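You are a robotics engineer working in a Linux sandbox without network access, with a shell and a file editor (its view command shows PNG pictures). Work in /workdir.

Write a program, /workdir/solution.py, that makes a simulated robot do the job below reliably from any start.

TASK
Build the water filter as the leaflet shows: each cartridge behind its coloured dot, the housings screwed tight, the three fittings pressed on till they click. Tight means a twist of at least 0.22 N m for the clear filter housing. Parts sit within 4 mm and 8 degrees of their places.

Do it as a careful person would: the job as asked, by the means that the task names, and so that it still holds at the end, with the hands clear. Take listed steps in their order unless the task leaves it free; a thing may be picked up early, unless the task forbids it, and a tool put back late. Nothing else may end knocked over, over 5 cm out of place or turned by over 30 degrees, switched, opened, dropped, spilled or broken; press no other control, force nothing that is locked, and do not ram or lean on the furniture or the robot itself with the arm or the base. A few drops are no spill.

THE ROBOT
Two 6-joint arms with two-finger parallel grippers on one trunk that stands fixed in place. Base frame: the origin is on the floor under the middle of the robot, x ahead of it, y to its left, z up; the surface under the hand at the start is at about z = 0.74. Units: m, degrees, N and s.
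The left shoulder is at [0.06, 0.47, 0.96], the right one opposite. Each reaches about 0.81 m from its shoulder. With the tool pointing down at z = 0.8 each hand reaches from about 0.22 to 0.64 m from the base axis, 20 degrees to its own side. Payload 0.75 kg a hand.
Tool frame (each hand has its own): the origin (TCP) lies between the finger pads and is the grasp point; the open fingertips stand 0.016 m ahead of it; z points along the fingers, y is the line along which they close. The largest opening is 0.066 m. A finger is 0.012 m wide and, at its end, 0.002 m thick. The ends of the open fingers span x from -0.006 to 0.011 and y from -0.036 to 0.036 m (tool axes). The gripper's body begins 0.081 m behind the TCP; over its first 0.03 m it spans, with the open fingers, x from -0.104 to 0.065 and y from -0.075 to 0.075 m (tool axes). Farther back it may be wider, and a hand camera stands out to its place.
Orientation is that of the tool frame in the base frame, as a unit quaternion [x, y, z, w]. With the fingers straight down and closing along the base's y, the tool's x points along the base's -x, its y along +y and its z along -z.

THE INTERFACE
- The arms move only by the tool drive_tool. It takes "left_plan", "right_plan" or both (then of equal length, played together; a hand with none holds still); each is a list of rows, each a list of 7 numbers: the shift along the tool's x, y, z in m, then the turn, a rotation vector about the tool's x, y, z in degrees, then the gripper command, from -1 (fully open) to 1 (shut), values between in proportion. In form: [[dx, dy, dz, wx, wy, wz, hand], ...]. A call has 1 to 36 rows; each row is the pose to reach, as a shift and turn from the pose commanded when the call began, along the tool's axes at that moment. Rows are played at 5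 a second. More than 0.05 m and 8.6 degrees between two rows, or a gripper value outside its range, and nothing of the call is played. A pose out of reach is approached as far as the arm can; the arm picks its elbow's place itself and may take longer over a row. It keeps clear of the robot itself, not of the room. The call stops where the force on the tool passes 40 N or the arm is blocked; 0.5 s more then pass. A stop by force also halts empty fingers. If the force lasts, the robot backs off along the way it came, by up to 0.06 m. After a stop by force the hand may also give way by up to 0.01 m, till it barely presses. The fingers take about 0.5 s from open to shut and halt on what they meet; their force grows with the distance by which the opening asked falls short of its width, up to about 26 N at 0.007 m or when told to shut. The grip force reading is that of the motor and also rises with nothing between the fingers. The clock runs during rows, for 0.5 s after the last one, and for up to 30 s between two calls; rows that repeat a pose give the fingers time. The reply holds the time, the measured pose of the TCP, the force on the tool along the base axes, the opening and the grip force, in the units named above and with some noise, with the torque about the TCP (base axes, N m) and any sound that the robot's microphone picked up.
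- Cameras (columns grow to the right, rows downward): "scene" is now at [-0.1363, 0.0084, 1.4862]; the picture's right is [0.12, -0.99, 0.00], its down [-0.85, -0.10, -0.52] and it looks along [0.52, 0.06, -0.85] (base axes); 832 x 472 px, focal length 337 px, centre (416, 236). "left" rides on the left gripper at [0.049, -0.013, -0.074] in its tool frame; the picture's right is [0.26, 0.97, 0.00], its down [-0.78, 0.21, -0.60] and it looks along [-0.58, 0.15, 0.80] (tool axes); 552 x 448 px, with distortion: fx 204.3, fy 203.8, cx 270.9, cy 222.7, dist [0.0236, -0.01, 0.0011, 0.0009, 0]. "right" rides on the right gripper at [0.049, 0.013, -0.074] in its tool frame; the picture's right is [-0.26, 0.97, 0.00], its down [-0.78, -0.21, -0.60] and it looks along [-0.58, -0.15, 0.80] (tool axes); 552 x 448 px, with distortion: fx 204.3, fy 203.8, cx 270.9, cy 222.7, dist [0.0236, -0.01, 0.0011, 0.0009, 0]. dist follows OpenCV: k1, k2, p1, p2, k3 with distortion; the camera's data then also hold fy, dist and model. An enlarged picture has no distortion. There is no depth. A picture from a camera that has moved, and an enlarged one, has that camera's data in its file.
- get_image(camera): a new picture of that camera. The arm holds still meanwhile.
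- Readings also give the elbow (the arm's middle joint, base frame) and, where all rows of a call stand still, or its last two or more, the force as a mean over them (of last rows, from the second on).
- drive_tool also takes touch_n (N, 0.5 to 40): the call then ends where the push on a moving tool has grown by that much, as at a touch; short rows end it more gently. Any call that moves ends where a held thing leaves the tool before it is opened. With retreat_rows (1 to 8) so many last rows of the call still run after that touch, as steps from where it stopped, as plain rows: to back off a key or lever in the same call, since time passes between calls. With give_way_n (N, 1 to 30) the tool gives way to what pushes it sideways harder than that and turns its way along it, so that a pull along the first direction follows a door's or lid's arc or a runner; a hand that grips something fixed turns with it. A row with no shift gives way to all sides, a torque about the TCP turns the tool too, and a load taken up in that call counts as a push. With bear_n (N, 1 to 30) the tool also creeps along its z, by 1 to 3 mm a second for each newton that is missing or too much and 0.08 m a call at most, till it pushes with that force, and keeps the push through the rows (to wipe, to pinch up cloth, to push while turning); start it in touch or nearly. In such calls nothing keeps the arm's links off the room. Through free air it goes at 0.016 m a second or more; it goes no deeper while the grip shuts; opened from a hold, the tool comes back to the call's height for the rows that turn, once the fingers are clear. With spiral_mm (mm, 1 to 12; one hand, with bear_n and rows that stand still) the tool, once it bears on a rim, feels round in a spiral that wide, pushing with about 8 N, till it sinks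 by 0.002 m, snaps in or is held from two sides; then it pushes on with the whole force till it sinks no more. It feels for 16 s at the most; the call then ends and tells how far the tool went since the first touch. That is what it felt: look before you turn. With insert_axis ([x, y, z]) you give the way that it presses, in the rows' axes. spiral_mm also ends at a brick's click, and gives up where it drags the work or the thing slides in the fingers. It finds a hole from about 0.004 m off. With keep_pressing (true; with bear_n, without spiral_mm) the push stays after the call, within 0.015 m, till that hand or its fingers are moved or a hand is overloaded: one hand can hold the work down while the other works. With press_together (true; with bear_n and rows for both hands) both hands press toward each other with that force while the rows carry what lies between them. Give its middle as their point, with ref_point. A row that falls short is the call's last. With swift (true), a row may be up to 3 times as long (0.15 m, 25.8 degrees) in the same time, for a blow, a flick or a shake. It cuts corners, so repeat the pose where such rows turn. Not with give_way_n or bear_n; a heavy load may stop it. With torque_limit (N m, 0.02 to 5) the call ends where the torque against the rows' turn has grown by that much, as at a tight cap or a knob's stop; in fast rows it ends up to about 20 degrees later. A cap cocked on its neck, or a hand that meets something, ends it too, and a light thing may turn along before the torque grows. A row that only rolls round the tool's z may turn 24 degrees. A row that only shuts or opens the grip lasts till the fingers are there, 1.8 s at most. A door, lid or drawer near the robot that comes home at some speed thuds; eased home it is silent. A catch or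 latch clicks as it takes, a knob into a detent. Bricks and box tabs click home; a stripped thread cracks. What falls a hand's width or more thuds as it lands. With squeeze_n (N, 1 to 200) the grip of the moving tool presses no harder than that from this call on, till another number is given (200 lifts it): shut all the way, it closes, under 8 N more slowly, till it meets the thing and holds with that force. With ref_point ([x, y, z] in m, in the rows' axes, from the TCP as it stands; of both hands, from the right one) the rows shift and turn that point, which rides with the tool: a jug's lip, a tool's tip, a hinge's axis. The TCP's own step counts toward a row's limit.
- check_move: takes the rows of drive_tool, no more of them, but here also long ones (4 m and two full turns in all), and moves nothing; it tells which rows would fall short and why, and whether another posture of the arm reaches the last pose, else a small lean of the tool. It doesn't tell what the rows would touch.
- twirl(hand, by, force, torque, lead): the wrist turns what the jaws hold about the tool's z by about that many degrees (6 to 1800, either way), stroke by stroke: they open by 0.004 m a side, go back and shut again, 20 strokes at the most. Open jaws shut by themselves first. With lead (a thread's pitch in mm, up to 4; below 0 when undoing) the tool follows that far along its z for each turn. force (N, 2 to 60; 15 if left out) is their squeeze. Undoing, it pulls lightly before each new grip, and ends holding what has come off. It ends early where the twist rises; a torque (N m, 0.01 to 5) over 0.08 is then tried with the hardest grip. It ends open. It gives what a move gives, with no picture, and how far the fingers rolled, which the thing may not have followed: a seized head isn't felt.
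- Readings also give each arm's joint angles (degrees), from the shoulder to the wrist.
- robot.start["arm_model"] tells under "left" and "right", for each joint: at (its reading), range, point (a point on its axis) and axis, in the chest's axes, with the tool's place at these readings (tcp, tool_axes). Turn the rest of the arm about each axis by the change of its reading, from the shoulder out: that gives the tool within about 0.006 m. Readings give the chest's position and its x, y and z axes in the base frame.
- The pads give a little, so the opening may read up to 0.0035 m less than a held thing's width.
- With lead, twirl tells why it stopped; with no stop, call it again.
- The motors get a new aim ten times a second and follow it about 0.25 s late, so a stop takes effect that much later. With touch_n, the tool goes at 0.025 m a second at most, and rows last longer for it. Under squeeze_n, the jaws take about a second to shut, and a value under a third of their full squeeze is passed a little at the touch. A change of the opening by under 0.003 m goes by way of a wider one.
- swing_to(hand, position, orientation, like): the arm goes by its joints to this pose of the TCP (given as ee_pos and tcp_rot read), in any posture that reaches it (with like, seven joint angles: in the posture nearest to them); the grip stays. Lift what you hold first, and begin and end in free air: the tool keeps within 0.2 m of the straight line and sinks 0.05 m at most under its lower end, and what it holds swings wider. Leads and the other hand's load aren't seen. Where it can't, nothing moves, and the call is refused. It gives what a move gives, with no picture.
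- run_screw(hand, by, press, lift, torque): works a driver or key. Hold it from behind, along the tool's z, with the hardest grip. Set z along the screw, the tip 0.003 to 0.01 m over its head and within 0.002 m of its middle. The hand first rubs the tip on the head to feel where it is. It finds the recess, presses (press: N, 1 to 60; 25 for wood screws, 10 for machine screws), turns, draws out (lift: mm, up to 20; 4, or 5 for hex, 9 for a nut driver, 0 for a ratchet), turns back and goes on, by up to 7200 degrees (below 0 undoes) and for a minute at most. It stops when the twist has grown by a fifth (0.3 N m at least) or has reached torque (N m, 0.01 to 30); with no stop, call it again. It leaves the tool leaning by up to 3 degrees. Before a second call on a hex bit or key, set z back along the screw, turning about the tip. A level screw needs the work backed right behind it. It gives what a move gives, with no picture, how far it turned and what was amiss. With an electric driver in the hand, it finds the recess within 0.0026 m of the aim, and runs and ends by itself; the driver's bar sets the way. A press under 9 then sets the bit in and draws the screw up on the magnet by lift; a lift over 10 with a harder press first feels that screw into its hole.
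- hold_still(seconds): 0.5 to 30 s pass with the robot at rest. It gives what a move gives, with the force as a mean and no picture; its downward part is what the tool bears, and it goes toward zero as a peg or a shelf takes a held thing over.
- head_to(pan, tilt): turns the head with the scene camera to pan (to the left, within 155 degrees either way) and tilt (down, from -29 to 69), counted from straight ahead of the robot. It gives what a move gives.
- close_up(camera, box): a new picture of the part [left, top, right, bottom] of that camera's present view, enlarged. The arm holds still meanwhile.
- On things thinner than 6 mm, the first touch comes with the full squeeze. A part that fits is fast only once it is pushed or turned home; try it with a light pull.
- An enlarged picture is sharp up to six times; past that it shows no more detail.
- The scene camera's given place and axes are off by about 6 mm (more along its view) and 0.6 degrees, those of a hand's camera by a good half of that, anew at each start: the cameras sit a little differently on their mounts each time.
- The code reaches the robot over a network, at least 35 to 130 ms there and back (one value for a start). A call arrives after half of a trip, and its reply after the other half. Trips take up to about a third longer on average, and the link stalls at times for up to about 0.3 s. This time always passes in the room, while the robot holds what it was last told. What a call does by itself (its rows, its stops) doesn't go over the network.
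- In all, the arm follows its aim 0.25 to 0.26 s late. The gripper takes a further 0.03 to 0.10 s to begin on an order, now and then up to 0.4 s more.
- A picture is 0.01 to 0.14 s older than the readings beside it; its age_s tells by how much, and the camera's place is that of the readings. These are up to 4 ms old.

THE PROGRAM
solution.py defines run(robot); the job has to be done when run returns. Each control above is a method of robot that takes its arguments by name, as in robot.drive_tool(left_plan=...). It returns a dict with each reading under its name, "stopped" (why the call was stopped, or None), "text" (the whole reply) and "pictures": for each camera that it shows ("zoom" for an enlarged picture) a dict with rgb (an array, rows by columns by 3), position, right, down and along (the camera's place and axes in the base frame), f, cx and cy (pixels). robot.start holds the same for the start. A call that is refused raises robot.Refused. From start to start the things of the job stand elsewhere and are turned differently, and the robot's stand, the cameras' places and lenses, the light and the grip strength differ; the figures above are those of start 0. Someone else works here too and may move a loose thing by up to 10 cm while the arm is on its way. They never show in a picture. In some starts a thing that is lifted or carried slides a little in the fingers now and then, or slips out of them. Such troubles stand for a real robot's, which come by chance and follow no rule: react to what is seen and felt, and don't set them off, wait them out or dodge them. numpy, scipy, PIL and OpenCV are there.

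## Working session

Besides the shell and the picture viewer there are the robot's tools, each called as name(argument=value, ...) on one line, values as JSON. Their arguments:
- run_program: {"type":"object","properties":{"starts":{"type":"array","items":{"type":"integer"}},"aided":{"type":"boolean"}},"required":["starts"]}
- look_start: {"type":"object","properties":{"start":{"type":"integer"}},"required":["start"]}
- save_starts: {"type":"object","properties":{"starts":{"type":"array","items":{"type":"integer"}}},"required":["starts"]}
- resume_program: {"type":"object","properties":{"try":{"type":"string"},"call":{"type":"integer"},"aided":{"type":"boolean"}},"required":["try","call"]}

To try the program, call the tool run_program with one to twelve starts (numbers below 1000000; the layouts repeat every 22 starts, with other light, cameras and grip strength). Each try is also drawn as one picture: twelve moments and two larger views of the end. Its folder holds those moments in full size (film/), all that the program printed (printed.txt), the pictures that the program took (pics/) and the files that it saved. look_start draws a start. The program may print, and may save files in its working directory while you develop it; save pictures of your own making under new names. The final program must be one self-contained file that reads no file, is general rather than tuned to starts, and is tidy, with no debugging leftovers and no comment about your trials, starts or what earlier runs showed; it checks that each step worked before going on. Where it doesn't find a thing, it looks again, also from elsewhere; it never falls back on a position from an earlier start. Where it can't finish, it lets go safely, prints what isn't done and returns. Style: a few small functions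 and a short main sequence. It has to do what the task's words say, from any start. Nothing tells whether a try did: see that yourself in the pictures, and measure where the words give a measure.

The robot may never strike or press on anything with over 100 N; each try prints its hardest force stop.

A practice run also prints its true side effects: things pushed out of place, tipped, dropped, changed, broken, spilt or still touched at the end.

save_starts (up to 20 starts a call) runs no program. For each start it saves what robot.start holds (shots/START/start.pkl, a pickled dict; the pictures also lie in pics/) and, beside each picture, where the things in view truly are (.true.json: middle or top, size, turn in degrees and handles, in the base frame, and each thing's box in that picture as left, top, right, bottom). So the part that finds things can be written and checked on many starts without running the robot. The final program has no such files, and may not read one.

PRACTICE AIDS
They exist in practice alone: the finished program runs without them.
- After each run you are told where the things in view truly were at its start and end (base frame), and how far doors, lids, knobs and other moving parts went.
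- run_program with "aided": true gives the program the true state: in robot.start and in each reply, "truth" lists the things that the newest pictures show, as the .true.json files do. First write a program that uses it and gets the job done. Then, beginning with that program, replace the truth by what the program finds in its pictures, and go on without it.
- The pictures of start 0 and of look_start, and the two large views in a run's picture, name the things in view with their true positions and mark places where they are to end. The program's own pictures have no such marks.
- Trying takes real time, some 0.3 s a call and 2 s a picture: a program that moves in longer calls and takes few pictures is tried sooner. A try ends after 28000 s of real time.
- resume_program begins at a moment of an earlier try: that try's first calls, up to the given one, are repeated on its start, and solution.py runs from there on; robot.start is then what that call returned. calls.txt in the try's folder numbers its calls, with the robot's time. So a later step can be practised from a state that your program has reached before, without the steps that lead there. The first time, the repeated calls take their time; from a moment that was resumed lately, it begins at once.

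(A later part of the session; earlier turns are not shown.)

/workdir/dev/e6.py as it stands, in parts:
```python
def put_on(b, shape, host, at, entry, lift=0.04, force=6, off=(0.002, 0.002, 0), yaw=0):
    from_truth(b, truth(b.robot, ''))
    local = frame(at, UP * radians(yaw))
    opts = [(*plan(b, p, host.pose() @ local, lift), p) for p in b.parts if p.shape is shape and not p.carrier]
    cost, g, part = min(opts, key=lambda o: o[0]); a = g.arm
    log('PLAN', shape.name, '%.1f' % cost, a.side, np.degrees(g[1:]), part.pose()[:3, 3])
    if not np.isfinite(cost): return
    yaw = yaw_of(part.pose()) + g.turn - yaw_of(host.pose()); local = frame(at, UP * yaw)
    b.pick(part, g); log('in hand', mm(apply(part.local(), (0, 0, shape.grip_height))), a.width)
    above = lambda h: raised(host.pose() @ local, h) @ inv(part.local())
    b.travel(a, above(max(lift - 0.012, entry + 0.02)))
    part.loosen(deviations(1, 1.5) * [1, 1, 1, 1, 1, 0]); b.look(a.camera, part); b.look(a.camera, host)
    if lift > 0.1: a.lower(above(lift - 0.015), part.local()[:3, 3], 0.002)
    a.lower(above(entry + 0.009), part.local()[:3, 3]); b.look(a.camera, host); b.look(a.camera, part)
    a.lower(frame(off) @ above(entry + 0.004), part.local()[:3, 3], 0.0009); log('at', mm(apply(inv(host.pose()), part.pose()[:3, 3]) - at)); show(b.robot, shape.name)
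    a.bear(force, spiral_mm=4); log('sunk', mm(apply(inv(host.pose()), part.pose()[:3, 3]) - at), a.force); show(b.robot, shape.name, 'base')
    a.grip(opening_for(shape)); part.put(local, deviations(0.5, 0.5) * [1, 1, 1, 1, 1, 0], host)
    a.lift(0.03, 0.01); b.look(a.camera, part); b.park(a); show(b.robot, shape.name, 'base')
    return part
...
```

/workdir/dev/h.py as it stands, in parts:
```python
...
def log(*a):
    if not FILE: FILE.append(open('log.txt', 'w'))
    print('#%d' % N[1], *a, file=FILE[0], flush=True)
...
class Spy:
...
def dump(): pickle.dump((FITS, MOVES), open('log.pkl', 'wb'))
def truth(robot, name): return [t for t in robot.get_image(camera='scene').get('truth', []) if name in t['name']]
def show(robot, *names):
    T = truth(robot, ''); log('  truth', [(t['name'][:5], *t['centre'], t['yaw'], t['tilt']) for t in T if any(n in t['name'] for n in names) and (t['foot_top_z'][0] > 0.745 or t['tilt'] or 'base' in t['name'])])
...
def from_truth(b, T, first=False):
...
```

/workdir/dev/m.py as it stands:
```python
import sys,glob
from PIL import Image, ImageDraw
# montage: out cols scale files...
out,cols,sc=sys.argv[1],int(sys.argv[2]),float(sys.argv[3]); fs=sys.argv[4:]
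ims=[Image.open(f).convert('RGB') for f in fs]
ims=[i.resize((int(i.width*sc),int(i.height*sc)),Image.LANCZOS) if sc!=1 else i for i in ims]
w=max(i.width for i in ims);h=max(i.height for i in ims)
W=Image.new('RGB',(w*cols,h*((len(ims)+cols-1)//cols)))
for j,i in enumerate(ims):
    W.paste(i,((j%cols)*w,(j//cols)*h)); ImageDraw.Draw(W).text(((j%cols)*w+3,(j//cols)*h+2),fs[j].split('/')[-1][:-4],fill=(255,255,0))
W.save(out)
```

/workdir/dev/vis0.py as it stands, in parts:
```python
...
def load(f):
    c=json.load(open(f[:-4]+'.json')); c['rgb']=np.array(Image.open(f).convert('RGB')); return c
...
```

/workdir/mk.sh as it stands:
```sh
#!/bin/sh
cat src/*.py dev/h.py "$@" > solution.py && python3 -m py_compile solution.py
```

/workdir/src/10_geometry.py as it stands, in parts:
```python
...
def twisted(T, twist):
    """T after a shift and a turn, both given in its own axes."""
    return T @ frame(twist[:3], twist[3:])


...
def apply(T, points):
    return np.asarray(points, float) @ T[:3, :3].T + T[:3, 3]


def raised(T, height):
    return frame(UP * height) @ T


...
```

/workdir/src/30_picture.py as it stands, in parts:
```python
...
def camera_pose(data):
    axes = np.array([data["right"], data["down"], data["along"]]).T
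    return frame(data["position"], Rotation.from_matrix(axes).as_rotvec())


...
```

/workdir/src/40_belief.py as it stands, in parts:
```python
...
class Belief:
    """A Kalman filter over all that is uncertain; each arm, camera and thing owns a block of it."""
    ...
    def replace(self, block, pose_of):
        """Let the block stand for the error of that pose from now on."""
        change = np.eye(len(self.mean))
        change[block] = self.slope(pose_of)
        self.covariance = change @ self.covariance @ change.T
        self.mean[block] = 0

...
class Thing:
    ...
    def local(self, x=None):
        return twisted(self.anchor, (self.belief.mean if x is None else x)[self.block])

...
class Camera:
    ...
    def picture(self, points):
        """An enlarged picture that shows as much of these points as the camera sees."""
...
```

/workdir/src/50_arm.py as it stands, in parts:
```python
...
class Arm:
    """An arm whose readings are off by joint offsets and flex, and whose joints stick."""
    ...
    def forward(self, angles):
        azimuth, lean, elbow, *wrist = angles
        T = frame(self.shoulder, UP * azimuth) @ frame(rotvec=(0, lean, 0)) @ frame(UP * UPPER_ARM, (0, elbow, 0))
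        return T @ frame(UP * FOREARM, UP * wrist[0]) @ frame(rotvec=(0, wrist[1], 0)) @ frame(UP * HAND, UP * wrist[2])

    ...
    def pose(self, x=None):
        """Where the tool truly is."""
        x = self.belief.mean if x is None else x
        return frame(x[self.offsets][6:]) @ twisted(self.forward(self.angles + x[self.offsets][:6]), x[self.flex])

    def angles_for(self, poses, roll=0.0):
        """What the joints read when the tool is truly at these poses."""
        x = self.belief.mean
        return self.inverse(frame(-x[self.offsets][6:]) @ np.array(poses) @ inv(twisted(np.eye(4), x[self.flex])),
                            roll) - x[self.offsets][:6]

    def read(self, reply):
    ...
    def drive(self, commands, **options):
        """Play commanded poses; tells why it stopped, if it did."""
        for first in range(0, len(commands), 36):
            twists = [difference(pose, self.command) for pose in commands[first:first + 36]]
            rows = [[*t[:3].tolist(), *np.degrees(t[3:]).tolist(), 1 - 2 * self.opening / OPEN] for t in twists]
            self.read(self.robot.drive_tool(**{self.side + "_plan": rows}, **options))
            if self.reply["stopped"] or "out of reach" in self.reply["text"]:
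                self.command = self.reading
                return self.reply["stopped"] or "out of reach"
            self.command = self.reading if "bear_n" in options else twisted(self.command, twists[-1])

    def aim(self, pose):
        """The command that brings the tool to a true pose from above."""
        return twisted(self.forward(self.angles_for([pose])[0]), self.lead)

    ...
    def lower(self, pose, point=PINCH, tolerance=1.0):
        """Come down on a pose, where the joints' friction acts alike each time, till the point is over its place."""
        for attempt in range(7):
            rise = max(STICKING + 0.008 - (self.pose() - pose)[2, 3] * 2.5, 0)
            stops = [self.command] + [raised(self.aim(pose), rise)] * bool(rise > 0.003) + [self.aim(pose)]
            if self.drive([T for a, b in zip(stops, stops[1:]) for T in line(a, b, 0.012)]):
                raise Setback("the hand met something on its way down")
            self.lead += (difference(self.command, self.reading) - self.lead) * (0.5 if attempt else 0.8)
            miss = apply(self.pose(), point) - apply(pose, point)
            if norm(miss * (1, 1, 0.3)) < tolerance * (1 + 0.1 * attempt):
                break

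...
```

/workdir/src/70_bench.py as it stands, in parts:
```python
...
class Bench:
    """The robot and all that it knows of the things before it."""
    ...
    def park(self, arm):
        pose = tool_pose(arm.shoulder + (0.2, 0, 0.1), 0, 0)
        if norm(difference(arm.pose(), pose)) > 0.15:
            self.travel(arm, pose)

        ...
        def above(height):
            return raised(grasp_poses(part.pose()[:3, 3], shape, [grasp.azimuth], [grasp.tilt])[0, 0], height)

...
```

```bash
cd /workdir && cut -c1-260 runs/015_start7/log.txt | tail -42; cat dev/mock.py
```

```text
#87   lower x5 [-0.1  0.7 -0.4] elbow 86
#89   fit19 left green cartridge OK q0.31 chi1.1 [-0.5  0.7 -0.8 -0.   0.1 -0. ] sd [0.4 0.5 0.1 0.5 0.4 0.6]
#90 in hand [ 2.7 -0.1 12.4] 0.0339
#94   fit20 left green cartridge OK q0.36 chi1.3 [-0.7  1.1 -0.1  1.1  0.7 -0. ] sd [0.2 0.2 0.2 0.5 0.4 0.6]
#95   fit21 left base OK q0.42 chi1.0 [ 0.5  1.   1.2  0.  -0.1 -0. ] sd [0.6 0.3 0.8 0.3 0.3 0.3]
#97   fit22 left base OK q0.32 chi2.0 [-1.7  0.6 -0.2  0.2  0.3  0. ] sd [0.7 0.5 1.  0.3 0.3 0.3]
#98   fit23 left green cartridge OK q0.40 chi0.4 [-0.   0.1  0.   0.2  0.1 -0. ] sd [0.1 0.2 0.1 0.4 0.3 0.6]
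#101   lower x3 [-0.6  0.3  0.2] elbow 41
#101 at [ 1.5  2.3 16.2]
#102   truth [('green', 0.473, -0.087, 0.851, -166.0, 1)]
#103     drive_tool ['the left tool went since the first touch: [-0.0014, 0.0011, -0.0014]']
#103 sunk [ 0.8  0.3 -2.5] [-0.6  0.4  6. ]
#104   truth [('water', 0.448, -0.006, 0.767, -89.0, 0), ('green', 0.471, -0.088, 0.834, -172.0, 0)]
#107   fit24 left green cartridge OK q0.38 chi1.2 [-0.2 -0.7 -1.   0.2 -0.  -0. ] sd [0.3 0.5 0.2 0.4 0.3 0.4]
#111   truth [('water', 0.448, -0.006, 0.767, -89.0, 0), ('green', 0.471, -0.089, 0.834, -172.0, 0)]
#112 PLAN end piece 7.5 right [  20.  170. -130.] [0.25 0.05 0.74]
#116   fit25 right end piece OK q0.47 chi1.1 [ 1.8 -0.7 -1.6 -0.4 -0.  -0.1] sd [0.1 0.1 0.2 0.5 0.5 0.6]
#118   fit26 right end piece OK q0.62 chi0.9 [-0.3  0.4  0.4 -0.4  0.1 -0. ] sd [0.  0.1 0.1 0.4 0.4 0.6]
#120   lower x2 [-0.   1.1  1.3] elbow 42
#123   fit27 right end piece OK q0.74 chi0.4 [ 0.1 -0.2 -0.2 -0.   0.1  0. ] sd [0.1 0.2 0.2 0.4 0.4 0.6]
#124 in hand [ 4.1 -0.  10.4] 0.0269
#128   fit28 right end piece OK q0.68 chi0.3 [ 0.1 -0.   0.1 -0.4 -0.1 -0. ] sd [0.1 0.2 0.2 0.5 0.5 0.6]
#129   fit29 right green cartridge OK q0.30 chi2.3 [ 0.8  2.2  1.6 -0.3  0.8 -0. ] sd [0.2 0.1 0.4 0.1 0.2 0.5]
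#131   fit30 right green cartridge OK q0.35 chi0.3 [-0.  -0.1  0.1 -0.  -0.  -0. ] sd [0.3 0.1 0.5 0.1 0.2 0.5]
#132   fit31 right end piece OK q0.64 chi0.2 [-0.  -0.   0.  -0.  -0.1  0. ] sd [0.1 0.2 0.1 0.4 0.4 0.6]
#138   lower x6 [ 1.3 -0.2  0.5] elbow 67
#138 at [-3.6 -1.  10.5]
#139   truth [('blue ', 0.472, -0.088, 0.896, -48.0, 2)]
#140     drive_tool ['the right tool went since the first touch: [-0.002, -0.004, -0.0006]']
#140 sunk [-2.4  1.2 -1.5] [-0.7  0.2  4.8]
#141   truth [('water', 0.448, -0.006, 0.767, -89.0, 0), ('blue ', 0.471, -0.091, 0.885, -47.0, 1)]
#144   fit32 right end piece OK q0.57 chi1.6 [ 1.2  1.  -0.9 -0.  -0.1 -0. ] sd [0.1 0.3 0.3 0.6 0.5 0.5]
#148   truth [('water', 0.448, -0.006, 0.767, -89.0, 0), ('blue ', 0.471, -0.09, 0.884, -47.0, 0)]
#149 PLAN housing 1.9 right [10. 30. 10.] [ 0.48 -0.2   0.74]
#153   fit33 right housing OK q0.47 chi1.3 [ 0.  -0.5 -1.2  0.4  0.1  0. ] sd [0.1 0.1 0.2 0.1 0.1 0.6]
#155   fit34 right housing OK q0.46 chi0.4 [ 0.1 -0.   0.   0.1  0.   0. ] sd [0.1 0.1 0.2 0.1 0.1 0.6]
#159   lower x4 [ 0.5 -0.9  0.6] elbow 78
#161   fit35 right housing OK q0.46 chi0.9 [ 0.1  0.1 -0.3  0.4 -0.5  0. ] sd [0.1 0.2 0.2 0.1 0.1 0.6]
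#162 in hand [ 3.7  0.  12.2] 0.0532
#168   fit36 right housing OK q0.42 chi0.5 [ 0.1 -0.5 -0.1 -0.2 -0.  -0. ] sd [0.1 0.1 0.2 0.1 0.1 0.6]
#169   fit37 right base OK q0.41 chi0.5 [-0.8 -0.8 -0.3 -0.1  0.2  0. ] sd [0.1 0.1 0.4 0.2 0.2 0.1]
#170     drive_tool ['right hand out of reach, approached as far as the arm can: row 6 (row 6: the arm is stretched; short by 0.006 m and 0.0 degrees)']
# smoke test of solution.py on a kinematic stand-in: python3 dev/mock.py START
import pickle,json,sys,os,copy
G={}; exec(compile(open('/workdir/solution.py').read(),'solution.py','exec'),G); globals().update({k:v for k,v in G.items() if not k.startswith('__')})
st=int(sys.argv[1]); os.makedirs('/tmp/mock',exist_ok=True); os.chdir('/tmp/mock')
class Mock:
    class Refused(Exception): pass
    def __init__(s):
        s.start=pickle.load(open(f'/workdir/shots/{st}/start.pkl','rb')); s.start['truth']=json.load(open(f'/workdir/shots/{st}/pics/000_scene.true.json'))['things']
        s.r={k:v for k,v in s.start.items()}; s.r['text']=''; s.T={h:frame(s.r[h+'_ee_pos'],Rotation.from_quat(s.r[h+'_tcp_rot']).as_rotvec()) for h in('left','right')}; s.held=0.03
    def out(s):
        for h,T in s.T.items(): s.r[h+'_ee_pos']=T[:3,3].tolist(); s.r[h+'_tcp_rot']=Rotation.from_matrix(T[:3,:3]).as_quat().tolist()
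        return dict(s.r)
    def drive_tool(s,**k):
        json.dumps(k)
        for h in s.T:
            rows=k.get(h+'_plan')
            if rows:
                assert len(rows)<=36; P=[np.eye(4)]+[frame(r[:3],np.radians(r[3:6])) for r in rows]
                for a,b in zip(P,P[1:]): d=difference(b,a); assert norm(d[:3])<.05 and norm(d[3:])<.15,d
                s.T[h]=s.T[h]@P[-1]; s.r[h+'_gripper_width']=max((1-rows[-1][6])*.033,s.held)
        return s.out()
    def swing_to(s,hand,position,orientation,like): s.T[hand]=frame(position,Rotation.from_quat(orientation).as_rotvec()); s.r[hand+'_joint angles']=like; return s.out()
    def close_up(s,camera,box): return {'text':'','pictures':{'zoom':s.start['pictures'][camera]}}
    def __getattr__(s,n): return lambda **k:(json.dumps(k),s.out())[1]
m=Mock()
def fakefit(picture,model,pose,spread):
    linearise(picture,model,pose,spread); f=Fit(pose,np.zeros(6),np.eye(6)*.1,.5,.5); G.get('LAST',{})['f']=f,spread; return f
G['fit']=fakefit; G['draw']=lambda *a:None
_pick=Bench.pick
def pick(s,part,*a): m.held=part.shape.grip_width-.001; return _pick(s,part,*a)
Bench.pick=pick
run(m); print('mock ok')
```

```bash
cd /workdir && python3 - <<'E'
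import re
p='src/50_arm.py'; s=open(p).read()
s=s.replace('''            if self.reply["stopped"] or "out of reach" in self.reply["text"]:
                self.command = self.reading
                return self.reply["stopped"] or "out of reach"
''','''            if self.reply["stopped"] or f"row {len(rows)}:" in self.reply["text"]:
                self.command = self.reading
                return self.reply["stopped"] or "out of reach"
''')
s=s.replace("[raised(self.aim(pose), rise)] * bool","[self.aim(raised(pose, rise))] * bool")
open(p,'w').write(s)
p='dev/e6.py'; s=open(p).read()
s=s.replace("    if lift > 0.1: a.lower(above(lift - 0.015), part.local()[:3, 3], 0.002)\n","    if lift > 0.1: a.lower(above(lift - 0.025), part.local()[:3, 3], 0.002)\n")
open(p,'w').write(s)
E
grep -h "out of reach" runs/*/log.txt runs/*/printed.txt 2>/dev/null | cut -c1-330 | sort | uniq | head -8; ./mk.sh dev/e6.py && python3 dev/mock.py 7
```

```text
#170     drive_tool ['right hand out of reach, approached as far as the arm can: row 6 (row 6: the arm is stretched; short by 0.006 m and 0.0 degrees)']
#43     drive_tool ["right hand out of reach, approached as far as the arm can: row 2 (row 2: the arm would meet the robot's body; short by 0.009 m and 0.0 degrees)"]
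#45     drive_tool ["right hand out of reach, approached as far as the arm can: row 2 (row 2: the arm would meet the robot's body; short by 0.004 m and 0.0 degrees)"]
#46     drive_tool ["right hand out of reach, approached as far as the arm can: row 2 (row 2: the arm would meet the robot's body; short by 0.008 m and 0.0 degrees)"]
#48     drive_tool ["right hand out of reach, approached as far as the arm can: row 1 (row 1: the arm would meet the robot's body; short by 0.022 m and 3.0 degrees)"]
#49     drive_tool ["right hand out of reach, approached as far as the arm can: row 2 (row 2: the arm would meet the robot's body; short by 0.009 m and 1.0 degrees)"]
#50     drive_tool ["right hand out of reach, approached as far as the arm can: row 2 (row 2: the arm would meet the robot's body; short by 0.008 m and 0.0 degrees)"]
#51     drive_tool ["right hand out of reach, approached as far as the arm can: row 2 (row 2: the arm would meet the robot's body; short by 0.008 m and 1.0 degrees)"]
mock ok
```

run_program(starts=[7], aided=true)

```text
start 7: the program ran to its end; ended at 549 s after 249 calls; force stops 0; side effects: none; picture: runs/016_start7/film.png
truly, at the start (base frame, m): water filter base middle [0.448, -0.006, 0.767], turned -89.0 degrees; orange sealing ring middle [0.359, 0.241, 0.743], turned -2.0 degrees; white cartridge middle [0.443, 0.187, 0.79], turned -123.0 degrees; blue end piece middle [0.234, -0.005, 0.746], turned -7.0 degrees; orange sealing ring middle [0.267, 0.266, 0.743], turned 5.0 degrees; black cartridge middle [0.374, 0.171, 0.79], turned 74.0 degrees; blue end piece middle [0.251, 0.047, 0.746], turned 82.0 degrees; orange sealing ring middle [0.247, 0.126, 0.743], turned 80.0 degrees; green cartridge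 middle [0.434, 0.28, 0.79], turned 124.0 degrees; blue end piece middle [0.342, -0.019, 0.746], turned 84.0 degrees; clear filter housing middle [0.476, -0.197, 0.802], turned 89.0 degrees; clear filter housing middle [0.45, -0.297, 0.802], turned 78.0 degrees; clear filter housing middle [0.308, -0.089, 0.802], turned 106.0 degrees; grey inlet elbow middle [0.381, -0.292, 0.755], turned -151.0 degrees; red flow knob middle [0.313, -0.283, 0.75], turned -115.0 degrees; swan neck spout middle [0.26, -0.223, 0.81], turned -95.0 degrees
truly, at the end (base frame, m): water filter base middle [0.446, -0.008, 0.767], turned -90.0 degrees; orange sealing ring middle [0.359, 0.241, 0.743], turned -2.0 degrees; white cartridge middle [0.443, 0.187, 0.79], turned -123.0 degrees; blue end piece middle [0.234, -0.005, 0.746], turned -7.0 degrees; orange sealing ring middle [0.469, -0.092, 0.771], turned 83.0 degrees; black cartridge middle [0.374, 0.171, 0.79], turned 74.0 degrees; blue end piece middle [0.467, -0.092, 0.884], turned -48.0 degrees; orange sealing ring middle [0.247, 0.126, 0.743], turned 80.0 degrees; green cartridge middle [0.468, -0.091, 0.834], turned -172.0 degrees; blue end piece middle [0.342, -0.019, 0.746], turned 84.0 degrees; clear filter housing middle [0.468, -0.091, 0.836], turned 91.0 degrees; clear filter housing middle [0.45, -0.297, 0.802], turned 78.0 degrees; clear filter housing middle [0.308, -0.089, 0.802], turned 106.0 degrees; grey inlet elbow middle [0.381, -0.292, 0.755], turned -151.0 degrees; red flow knob middle [0.404, -0.048, 0.778], turned 115.0 degrees; swan neck spout middle [0.26, -0.223, 0.81], turned -95.0 degrees
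```

```bash
cd /workdir && awk -F' ' '{n=substr($1,2)+0; if(n>=166) print}' runs/016_start7/log.txt | cut -c1-420
```

```text
#167   fit38 right base OK q0.43 chi0.7 [ 0.5  0.3  0.6  0.1  0.  -0.1] sd [0.1 0.2 0.4 0.2 0.3 0.1]
#168   fit39 right housing OK q0.39 chi0.8 [ 0.1 -0.1 -0.3 -0.  -0.   0. ] sd [0.1 0.1 0.2 0.1 0.1 0.5]
#173   lower x5 [ 0.7  0.8 -0.6] elbow 49
#173 at [ 2.8  2.8 12.4]
#174   truth [('clear', 0.474, -0.086, 0.85, 98.0, 0)]
#175     drive_tool ['the right tool went since the first touch: [-0.0023, -0.0027, -0.0032]', 'stopped in row 6 (right hand): it sank and bears again, or is held from two sides; the commanded pose is now the measured one']
#175 sunk [ 1.2 -0.4  4.4] [-1.9 -1.1  5.6]
#176   truth [('water', 0.448, -0.006, 0.767, -89.0, 0), ('clear', 0.472, -0.089, 0.842, 97.0, 0)]
#179   fit40 right housing OK q0.30 chi1.7 [-0.5 -0.4  1.4  0.6  0.3  0. ] sd [0.1 0.1 0.2 0.1 0.1 0.3]
#183   truth [('water', 0.448, -0.006, 0.767, -89.0, 0), ('clear', 0.472, -0.089, 0.842, 97.0, 0)]
#189   lower x3 [ 0.4 -0.2  3. ] elbow 35
#189 MARK
#190     twirl ['fingers rolled: 180.0', 'strokes: 3']
#191   truth [('water', 0.448, -0.006, 0.767, -89.0, 0), ('clear', 0.471, -0.089, 0.841, -81.0, 0)]
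#192     twirl ['fingers rolled: 180.0', 'strokes: 3']
#193   truth [('water', 0.447, -0.007, 0.767, -89.0, 0), ('clear', 0.47, -0.09, 0.84, 100.0, 0)]
#194     twirl ['fingers rolled: 180.0', 'strokes: 3']
#195   truth [('water', 0.447, -0.007, 0.767, -89.0, 0), ('clear', 0.471, -0.09, 0.839, -79.0, 0)]
#196     twirl ['fingers rolled: 180.0', 'strokes: 3']
#197   truth [('water', 0.447, -0.007, 0.767, -90.0, 0), ('clear', 0.469, -0.09, 0.838, 101.0, 0)]
#198     twirl ['fingers rolled: 180.0', 'strokes: 3']
#199   truth [('water', 0.446, -0.008, 0.767, -90.0, 0), ('clear', 0.469, -0.091, 0.837, -79.0, 0)]
#200     twirl ['fingers rolled: 180.0', 'strokes: 3']
#201   truth [('water', 0.446, -0.008, 0.767, -90.0, 0), ('clear', 0.468, -0.091, 0.837, 102.0, 0)]
#202     twirl ['fingers rolled: 11.0', 'strokes: 2', 'stopped: the twist at the wrist rose to the torque asked for']
#203   truth [('water', 0.446, -0.008, 0.767, -90.0, 0), ('clear', 0.468, -0.091, 0.836, 91.0, 0)]
#204     drive_tool ['right hand out of reach, approached as far as the arm can: row 5 (row 5: the arm is stretched; short by 0.011 m and 0.0 degrees)']
#207 PLAN knob 12.2 right [ 30.  70. 230.] [ 0.31 -0.28  0.74]
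#211   fit41 right knob OK q0.31 chi1.5 [-5.  -0.3 -1.  -0.2  0.3  0.2] sd [0.2 0.1 0.2 0.4 0.5 0.6]
#219   fit42 right knob OK q0.33 chi0.4 [-0.   0.3 -0.2 -0.1 -0.1 -0. ] sd [0.2 0.1 0.1 0.4 0.5 0.6]
#226   lower x7 [-2.1  7.5  4.7] elbow 134
#228   fit43 right knob OK q0.39 chi2.8 [ 0.9 -4.5 -0.3  0.4 -0.1 -0. ] sd [0.2 0.1 0.1 0.6 0.6 0.6]
#229 in hand [11.4 -0.5 11.9] 0.0235
#233   fit44 right knob OK q0.40 chi0.7 [ 0.3 -0.4  0.1 -0.6 -0.8 -0. ] sd [0.3 0.1 0.2 0.7 0.8 0.6]
#234   fit45 right base OK q0.25 chi2.4 [-3.7 -1.1 -0.4  0.2  0.3 -0.3] sd [0.2 0.2 0.3 0.3 0.2 0.3]
#236   fit46 right base OK q0.24 chi0.7 [-0.2 -0.2 -0.2  0.1  0.1 -0.1] sd [0.2 0.2 0.2 0.2 0.2 0.2]
#237   fit47 right knob OK q0.35 chi0.2 [ 0.1 -0.   0.   0.  -0.1 -0. ] sd [0.3 0.1 0.1 0.5 0.7 0.6]
#239   lower x2 [-0.6  0.  -0.4] elbow 29
#239 at [ 1.5  2.  15.6]
#240   truth [('red f', 0.405, -0.045, 0.794, 115.0, 1)]
#241     drive_tool ['the right tool went since the first touch: [-0.0019, -0.0042, -0.011]', 'heard: snap', 'stopped in row 6 (right hand): it sank and bears again, or is held from two sides; the commanded pose is now the measured one']
#241 sunk [ 0.6 -1.3 -0.9] [-2.  -2.4  0.6]
#242   truth [('water', 0.446, -0.008, 0.767, -90.0, 0), ('red f', 0.404, -0.048, 0.778, 115.0, 0)]
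#245   fit48 right knob OK q0.39 chi2.0 [-0.5  1.3 -1.5  0.4 -0.   0. ] sd [0.3 0.1 0.2 0.3 0.6 0.3]
#249   truth [('water', 0.446, -0.008, 0.767, -90.0, 0), ('red f', 0.404, -0.048, 0.778, 115.0, 0)]
```

```bash
cd /workdir
sed -n 198,204p runs/016_start7/calls.txt | cut -c1-200
cat > dev/e9.py <<'E'
def run(robot):
    r = Spy(robot)
    for tq in (0.05, 0.1, 0.15, 0.2, 0.25, 0.3, 0.4, 0.5, 0.7, 1.0, 1.5):
        q = r.twirl(hand='right', by=90, force=20, lead=2.0, torque=tq); log('torque', tq, q['right_moment']); show(r, 'housing', 'base')
    log([t for t in truth(r, 'housing')][0])
E
./mk.sh dev/e9.py
```

```text
198 432.1 s twirl
199 432.2 s get_image
200 466.8 s twirl
201 466.8 s get_image
202 478.3 s twirl
203 478.4 s get_image
204 480.1 s drive_tool
```

resume_program(try="016_start7", call=201, aided=true)

```text
start 7: the program ran to its end; ended at 799 s after 23 calls; force stops 0; side effects: none; picture: runs/017_start7/film.png
truly, at the start (base frame, m): water filter base middle [0.448, -0.006, 0.767], turned -89.0 degrees; orange sealing ring middle [0.359, 0.241, 0.743], turned -2.0 degrees; white cartridge middle [0.443, 0.187, 0.79], turned -123.0 degrees; blue end piece middle [0.234, -0.005, 0.746], turned -7.0 degrees; orange sealing ring middle [0.267, 0.266, 0.743], turned 5.0 degrees; black cartridge middle [0.374, 0.171, 0.79], turned 74.0 degrees; blue end piece middle [0.251, 0.047, 0.746], turned 82.0 degrees; orange sealing ring middle [0.247, 0.126, 0.743], turned 80.0 degrees; green cartridge middle [0.434, 0.28, 0.79], turned 124.0 degrees; blue end piece middle [0.342, -0.019, 0.746], turned 84.0 degrees; clear filter housing middle [0.476, -0.197, 0.802], turned 89.0 degrees; clear filter housing middle [0.45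, -0.297, 0.802], turned 78.0 degrees; clear filter housing middle [0.308, -0.089, 0.802], turned 106.0 degrees; grey inlet elbow middle [0.381, -0.292, 0.755], turned -151.0 degrees; red flow knob middle [0.313, -0.283, 0.75], turned -115.0 degrees; swan neck spout middle [0.26, -0.223, 0.81], turned -95.0 degrees
truly, at the end (base frame, m): water filter base middle [0.439, -0.023, 0.767], turned -98.0 degrees; orange sealing ring middle [0.359, 0.241, 0.743], turned -2.0 degrees; white cartridge middle [0.443, 0.187, 0.79], turned -123.0 degrees; blue end piece middle [0.234, -0.005, 0.746], turned -7.0 degrees; orange sealing ring middle [0.45, -0.108, 0.771], turned 75.0 degrees; black cartridge middle [0.374, 0.171, 0.79], turned 74.0 degrees; blue end piece middle [0.45, -0.108, 0.884], turned -57.0 degrees; orange sealing ring middle [0.247, 0.126, 0.743], turned 80.0 degrees; green cartridge middle [0.45, -0.108, 0.834], turned -179.0 degrees; blue end piece middle [0.342, -0.019, 0.746], turned 84.0 degrees; clear filter housing middle [0.449, -0.108, 0.836], turned 63.0 degrees; clear filter housing middle [0.45, -0.297, 0.802], turned 78.0 degrees; clear filter housing middle [0.308, -0.089, 0.802], turned 106.0 degrees; grey inlet elbow middle [0.381, -0.292, 0.755], turned -151.0 degrees; red flow knob middle [0.313, -0.283, 0.75], turned -115.0 degrees; swan neck spout middle [0.26, -0.223, 0.81], turned -95.0 degrees
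```

```bash
cd /workdir && cut -c1-600 runs/017_start7/log.txt
```

```text
#1     twirl ['fingers rolled: 8.0', 'strokes: 2', 'stopped: the twist at the wrist rose to the torque asked for']
#1 torque 0.05 [0.04, -0.06, -0.01]
#2   truth [('water', 0.447, -0.009, 0.767, -89.0, 0), ('clear', 0.47, -0.092, 0.836, 81.0, 0)]
#3     twirl ['fingers rolled: 0.0', 'strokes: 2', 'stopped: the twist at the wrist rose to the torque asked for']
#3 torque 0.1 [0.03, -0.07, -0.03]
#4   truth [('water', 0.447, -0.009, 0.767, -89.0, 0), ('clear', 0.47, -0.092, 0.836, 78.0, 0)]
#5     twirl ['fingers rolled: 0.0', 'strokes: 2', 'stopped: the twist at the wrist rose to the torque asked for']
#5 torque 0.15 [0.01, -0.04, 0.03]
#6   truth [('water', 0.447, -0.009, 0.767, -89.0, 0), ('clear', 0.47, -0.092, 0.836, 77.0, 0)]
#7     twirl ['fingers rolled: 0.0', 'strokes: 2', 'stopped: the twist at the wrist rose to the torque asked for']
#7 torque 0.2 [0.05, -0.05, 0.0]
#8   truth [('water', 0.447, -0.009, 0.767, -90.0, 0), ('clear', 0.47, -0.092, 0.836, 75.0, 0)]
#9     twirl ['fingers rolled: 0.0', 'strokes: 2', 'stopped: the twist at the wrist rose to the torque asked for']
#9 torque 0.25 [0.02, -0.05, 0.01]
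#10   truth [('water', 0.447, -0.009, 0.767, -90.0, 0), ('clear', 0.469, -0.092, 0.836, 73.0, 0)]
#11     twirl ['fingers rolled: 0.0', 'strokes: 2', 'stopped: the twist at the wrist rose to the torque asked for']
#11 torque 0.3 [-0.03, -0.03, 0.0]
#12   truth [('water', 0.447, -0.009, 0.767, -90.0, 0), ('clear', 0.469, -0.092, 0.836, 73.0, 0)]
#13     twirl ['fingers rolled: 0.0', 'strokes: 2', 'stopped: the twist at the wrist rose to the torque asked for']
#13 torque 0.4 [0.05, -0.07, -0.03]
#14   truth [('water', 0.447, -0.009, 0.767, -90.0, 0), ('clear', 0.469, -0.092, 0.836, 72.0, 0)]
#15     twirl ['fingers rolled: 57.0', 'strokes: 4']
#15 torque 0.5 [0.07, -0.04, -0.03]
#16   truth [('water', 0.443, -0.018, 0.767, -95.0, 0), ('clear', 0.458, -0.103, 0.836, 66.0, 0)]
#17     twirl ['fingers rolled: 6.0', 'strokes: 3', 'stopped: the arm has no room for the strokes']
#17 torque 0.7 [-0.15, 0.28, -0.01]
#18   truth [('water', 0.441, -0.02, 0.767, -96.0, 0), ('clear', 0.453, -0.105, 0.836, 64.0, 0)]
#19     twirl ['fingers rolled: 3.0', 'strokes: 3']
#19 torque 1.0 [0.04, -0.02, 0.0]
#20   truth [('water', 0.441, -0.02, 0.767, -96.0, 0), ('clear', 0.454, -0.105, 0.836, 64.0, 0)]
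#21     twirl ['fingers rolled: 16.0', 'strokes: 3']
#21 torque 1.5 [-0.08, 0.03, 0.0]
#22   truth [('water', 0.439, -0.023, 0.767, -98.0, 0), ('clear', 0.449, -0.108, 0.836, 63.0, 0)]
#23 {'name': 'clear filter housing', 'centre': [0.449, -0.108, 0.836], 'size': [0.057, 0.057, 0.125], 'yaw': 63.0, 'tilt': 0, 'foot_top_z': [0.774, 0.899]}
```

```bash
cd /workdir && ls runs/016_start7 | grep -v fit | head; ls runs/016_start7/film | head -20; python3 - <<'E'
import pickle,numpy as np
np.set_printoptions(precision=1,suppress=True,linewidth=150)
F,M=pickle.load(open('runs/016_start7/log.pkl','rb'))
for m in M[-9:]: print(m['call'],m['n'],m['miss']*1000,np.degrees(m['angles']))
E
python3 dev/m.py /tmp/a.jpg 3 0.8 runs/016_start7/fit04[1-6]*.jpg
```

```text
calls.txt
film
film.png
log.pkl
log.txt
pics
printed.txt
solution.py
00_0s.png
01_50s.png
02_78s.png
03_116s.png
04_163s.png
05_223s.png
06_271s.png
07_384s.png
08_409s.png
09_467s.png
10_511s.png
11_549s.png
189 3 [ 0.4 -0.2  3. ] [43.1 58.4 34.9  0.2 85.  -0.9]
206 1 [-0.9 -0.4  1.2] [ -0.2 -20.1 107.8   0.2  90.8  -1.2]
210 1 [0.2 3.1 0.9] [  23.    16.6  134.9   74.2   21.3 -117. ]
218 7 [-3.6  6.8  3. ] [  23.    25.1  134.5   93.    22.9 -137.1]
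226 7 [-2.1  7.5  4.7] [  22.9   29.9  134.5  105.3   23.8 -150.3]
232 1 [-1.5 -0.7  4. ] [ 60.9  70.   31.9 -28.2  92.1 121.8]
235 1 [-1.1 -2.7 -2.1] [ 61.   71.8  32.  -28.2  91.9 121.9]
239 2 [-0.6  0.  -0.4] [ 61.   73.8  28.6 -28.3  93.  121.3]
248 1 [-1.   0.   0.2] [ -0.5 -20.2 107.8   0.5  90.8  -1.4]
```

View /tmp/a.jpg

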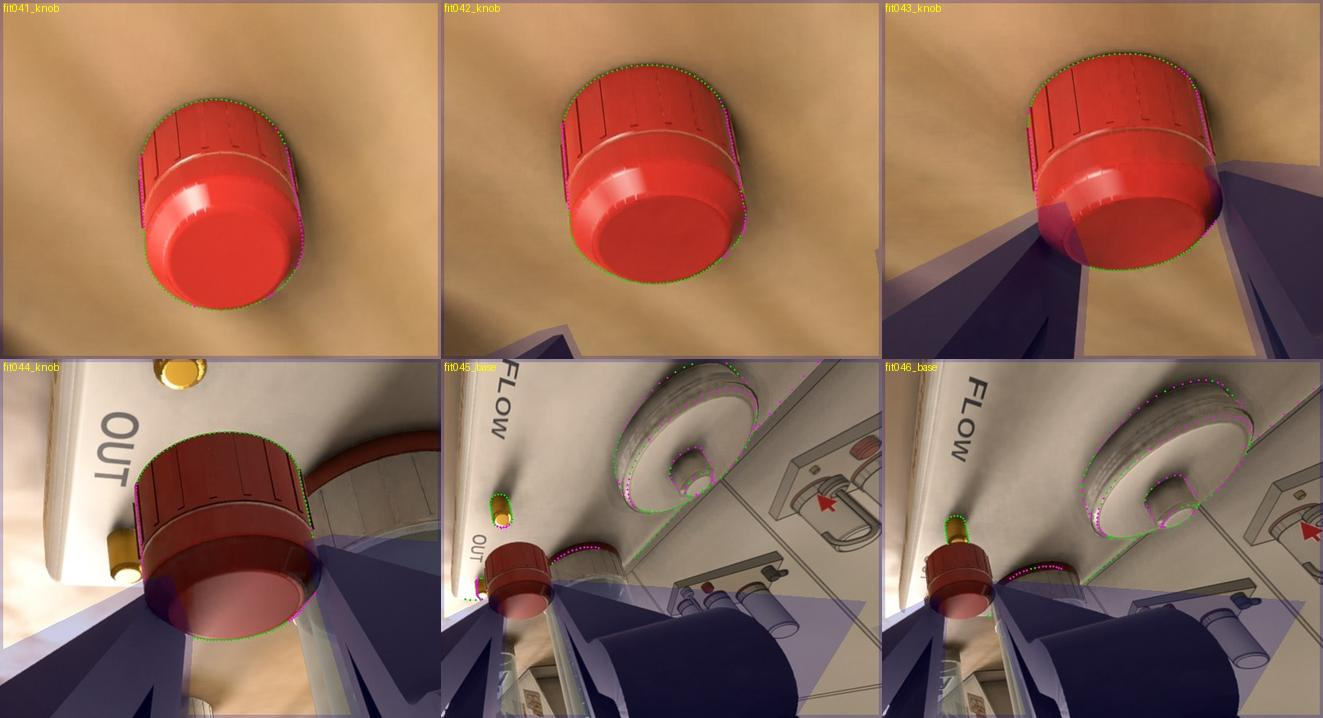

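```bash
cd /workdir && python3 - <<'E'
exec(open('dev/lib.py').read())
import pickle
s=pickle.load(open('shots/7/start.pkl','rb'))
print(s['arm_model']['right']['range'], s['arm_model']['left']['range'])
class R: start=s
a=Arm(R,Belief(),'right'); print(np.degrees(a.limits))
print({k:(v if k not in('pictures','arm_model','text') else '') for k,v in s.items()})
print({k:(v if k!='rgb' else v.shape) for k,v in s['pictures']['scene'].items()})
E
cat dev/lib.py dev/data.py
```

```text
[[-175.0, 175.0], [-104.0, 70.0], [0.0, 0.0], [2.0, 178.0], [-175.0, 175.0], [-105.0, 126.0], [-175.0, 175.0]] [[-175.0, 175.0], [-104.0, 70.0], [0.0, 0.0], [2.0, 178.0], [-175.0, 175.0], [-105.0, 126.0], [-175.0, 175.0]]
[[-172.    -89.69   20.69 -171.   -101.   -171.  ]
 [ 172.     79.31  158.69  171.    122.    171.  ]]
{'stopped': None, 'text': '', 'clock': 0.0, 'left_ee_pos': [0.3434, 0.0783, 1.0299], 'left_tcp_rot': [0.003, 1.0, 0.006, -0.005], 'left_force': [-0.5, -0.7, -1.0], 'left_moment': [-0.01, -0.02, -0.03], 'left_gripper_width': 0.066, 'left_grip_force': 0.1, 'left_joint angles': [54.1, 26.8, 0.0, 57.7, 0.1, 96.5, 53.8], 'left_elbow': [0.1729, 0.3173, 1.2022], 'right_ee_pos': [0.306, -0.176, 1.0692], 'right_tcp_rot': [-0.002, 1.0, -0.004, -0.004], 'right_force': [-0.1, 0.7, 0.2], 'right_moment': [-0.01, 0.03, -0.02], 'right_gripper_width': 0.0662, 'right_grip_force': 0.1, 'right_joint angles': [50.0, 5.2, 0.0, 81.8, 0.1, 93.8, 49.8], 'right_elbow': [0.115, -0.4052, 1.2519], 'chest position': [-0.0, 0.0, 0.9601], 'chest axes': [[1.0, 0.0, 0.0], [0.0, 1.0, 0.0], [0.0, 0.0, 1.0]], 'head pan, tilt': [-6.4, 49.5], 'pictures': '', 'arm_model': ''}
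{'position': array([-0.13, -0.01,  1.5 ]), 'right': array([-0.11, -0.99,  0.  ]), 'down': array([-0.76,  0.09, -0.65]), 'along': array([ 0.65, -0.07, -0.76]), 'f': 332.3, 'cx': 416.0, 'cy': 236.0, 'age_s': 0.024, 'rgb': (472, 832, 3)}
import glob,sys,pickle,json,os,time
sys.path.insert(0,'/workdir/dev')
exec(''.join(open(f).read() for f in sorted(glob.glob('/workdir/src/*.py'))))
from PIL import Image
import data as D
from kin0 import Kin,J as JJ
np.set_printoptions(precision=2,suppress=True,linewidth=170)
def draw(pic,model,pose,name,sc=1.5):
    px,n,c,_=linearise(pic,model,pose,np.eye(6)[:,:1]); im=pic.rgb.copy(); im[pic.usable==0]*=0.7; im[pic.usable==0,2]+=40
    im=cv2.resize(im.clip(0,255).astype(np.uint8),None,fx=sc,fy=sc,interpolation=cv2.INTER_CUBIC)
    if len(px):
      o,s=pic.nearest_edges(px,n,c,2)
      for p,oo,ss in zip(px,o,s): cv2.circle(im,tuple(((p+.5)*sc).astype(int)),1,(0,220,0) if abs(oo)<1 and ss>.3 else (255,0,255),-1)
    if name: Image.fromarray(im).save(name)
    return im
def undist(c):
    if 'dist' not in c: return c
    K=np.array([[c['f'],0,c['cx']],[0,c['fy'],c['cy']],[0,0,1]]); K2=K.copy(); K2[1,1]=c['f']
    return dict(c,rgb=cv2.undistort(c['rgb'],K,np.array(c['dist'],float),None,K2))
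import sys,glob,os; sys.path.insert(0,'dev')
from vis1 import *
from kin0 import *
def pics(run):
    """yield (camera, picture, last reading) of a run with log.pkl"""
    L=pickle.load(open(run+'/log.pkl','rb')); fs=[f for f in sorted(glob.glob(run+'/pics/*.png')) if not os.path.basename(f).startswith('000')]; r=L[0]; k=0
    for d in L[1:]:
        if 'left_ee_pos' in d: r=d
        for name in d['pics']:
            c=load(fs[k]); c['file']=fs[k]; k+=1; yield d['kw']['camera'],name,c,r,L[0]
```

```bash
cd /workdir && python3 - <<'E'
import json,numpy as np
for s in range(20):
    T=json.load(open(f'shots/{s}/pics/000_scene.true.json'))['things']
    b=[t for t in T if 'base' in t['name']][0]; print(s,b['centre'],b['yaw'],len(T),end=' | ')
E
ls runs/007_start1/pics | tr '\n' ' '; cat dev/e3.py | head -30
```

```text
0 [0.507, 0.076, 0.767] -89.0 16 | 1 [0.495, -0.04, 0.767] -90.0 16 | 2 [0.529, 0.025, 0.767] -90.0 16 | 3 [0.579, -0.135, 0.767] -92.0 16 | 4 [0.507, 0.043, 0.767] -89.0 16 | 5 [0.545, 0.01, 0.767] -90.0 16 | 6 [0.492, -0.019, 0.767] -89.0 16 | 7 [0.448, -0.006, 0.767] -89.0 16 | 8 [0.504, -0.131, 0.767] -89.0 16 | 9 [0.55, -0.043, 0.767] -89.0 16 | 10 [0.495, -0.09, 0.767] -90.0 16 | 11 [0.489, -0.089, 0.767] -89.0 16 | 12 [0.495, 0.01, 0.767] -90.0 16 | 13 [0.484, -0.04, 0.767] -90.0 16 | 14 [0.497, 0.05, 0.767] -91.0 16 | 15 [0.495, -0.04, 0.767] -90.0 16 | 16 [0.52, 0.011, 0.767] -89.0 16 | 17 [0.597, -0.089, 0.767] -90.0 16 | 18 [0.538, 0.028, 0.767] -91.0 16 | 19 [0.495, -0.04, 0.767] -90.0 16 | 000_left.json 000_left.png 000_right.json 000_right.png 000_scene.json 000_scene.png 005_scene.json 005_scene.png 006_scene.json 006_scene.png 007_zoom.json 007_zoom.png 008_zoom.json 008_zoom.png 009_zoom.json 009_zoom.png 013_left.json 013_left.png 017_left.json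 017_left.png 020_left.json 020_left.png 024_left.json 024_left.png 029_zoom.json 029_zoom.png 035_zoom.json 035_zoom.png 041_zoom.json 041_zoom.png 047_zoom.json 047_zoom.png 053_zoom.json 053_zoom.png 059_zoom.json 059_zoom.png 065_zoom.json 065_zoom.png 071_zoom.json 071_zoom.png 078_right.json 078_right.png 082_right.json 082_right.png 085_right.json 085_right.png 088_right.json 088_right.png 094_zoom.json 094_zoom.png 100_zoom.json 100_zoom.png 106_zoom.json 106_zoom.png 112_zoom.json 112_zoom.png 118_zoom.json 118_zoom.png 124_zoom.json 124_zoom.png 130_zoom.json 130_zoom.png 135_zoom.json 135_zoom.png 141_zoom.json 141_zoom.png def run(robot):
    x=X(robot)
    try:
        b=[t for t in robot.start['truth'] if 'base' in t['name']][0]['centre']
        x.go('left',tool([0.28,0.38,1.05],-20,0)); x.go('right',tool([0.28,-0.38,1.05],20,0))
        x.call('head_to',pan=0,tilt=47)
        x.call('get_image',camera='scene')
        for p in ([b[0],b[1],0.77],[b[0]-0.05,b[1]+0.2,0.77],[b[0]-0.05,b[1]-0.2,0.77]):
            c=x.call('get_image',camera='scene')['pictures']['scene'] if p[1]==b[1] else c
            q=np.array([c['right'],c['down'],c['along']])@(np.array(p)-c['position']); u=q[:2]/q[2]*c['f']+[c['cx'],c['cy']]
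            w=70 if p[1]==b[1] else 150
            x.call('close_up',camera='scene',box=[int(v) for v in(u[0]-w,u[1]-w*.567,u[0]+w,u[1]+w*.567)])
        for h,s in(('left',1),('right',-1)):
            sh=np.array([0.06,0.47*s]); 
            x.go(h,tool([0.35,0.2*s,1.0],-30*s,0))
            for g in(-1,-0.3,0.5,-1):
                x.setgrip(h,g); x.call('hold_still',seconds=0.5); x.call('get_image',camera=h)
            for dx,dy,z,daz,t in [(-0.10,0.10,0.97,0,5),(-0.06,0.06,0.93,30,15),(-0.05,0.0,0.93,-30,30),(0.0,0.07,0.87,0,30),(-0.04,0.02,0.87,25,40),(-0.04,0.06,0.87,-25,25),(-0.02,0.0,0.86,0,42),(-0.12,0.0,0.95,45,10),(-0.12,0.1,0.95,-60,5)]:
                p=np.array([b[0]+dx,b[1]+dy*s,z]); v=p[:2]-sh; az=np.degrees(np.arctan2(v[1],v[0]))+daz*s
                T=tool(p,az,t); W=p-0.2*T[:3,2]
                if np.linalg.norm(W-[0.06,0.47*s,0.96])>0.595: continue
                x.go(h,tool([*x.pose(h)[:2,3],0.95],az,t)); x.go(h,T,it=2); x.call('hold_still',seconds=0.5)
                x.call('close_up',camera=h,box=[96,0,456,292])
            x.go(h,tool([*x.pose(h)[:2,3],0.99],az,t)); x.go(h,tool([0.28,0.38*s,1.05],-20*s,0))
    finally: x.save()
```

```bash
cd /workdir && python3 - <<'E'
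p='src/50_arm.py'; s=open(p).read()
s=s.replace("return twisted(self.forward(self.angles_for([pose])[0]), self.lead)","return twisted(self.forward(self.angles_for([pose], self.angles[3])[0]), self.lead)")
open(p,'w').write(s)
E
cat > dev/e10.py <<'E'
def run(robot):
    b = Bench(robot); from_truth(b, robot.start['truth'], True); robot.head_to(pan=0, tilt=45)
    for a in b.arms: b.park(a)
    r = robot.get_image(camera='scene'); b.head.lens = r['pictures']['scene']; b.head.given = camera_pose(b.head.lens)
    pickle.dump(r['truth'], open('truth.pkl', 'wb'))
    B = b.base.pose(); box = lambda x0, x1, y0, y1, h: apply(B, [(x, y, z) for x in (x0, x1) for y in (y0, y1) for z in (0, h)])
    b.head.picture(box(-0.06, 0.06, -0.125, 0.125, 0.055))
    b.head.picture(box(-0.25, 0.22, -0.38, 0.33, 0.14))
    for y0, y1 in ((-0.38, -0.1), (-0.17, 0.12), (0.05, 0.33)):
        for x0, x1 in ((-0.25, 0.0), (-0.03, 0.22)): b.head.picture(box(x0, x1, y0, y1, 0.14))
E
./mk.sh dev/e10.py
```

```text
(no output)
```

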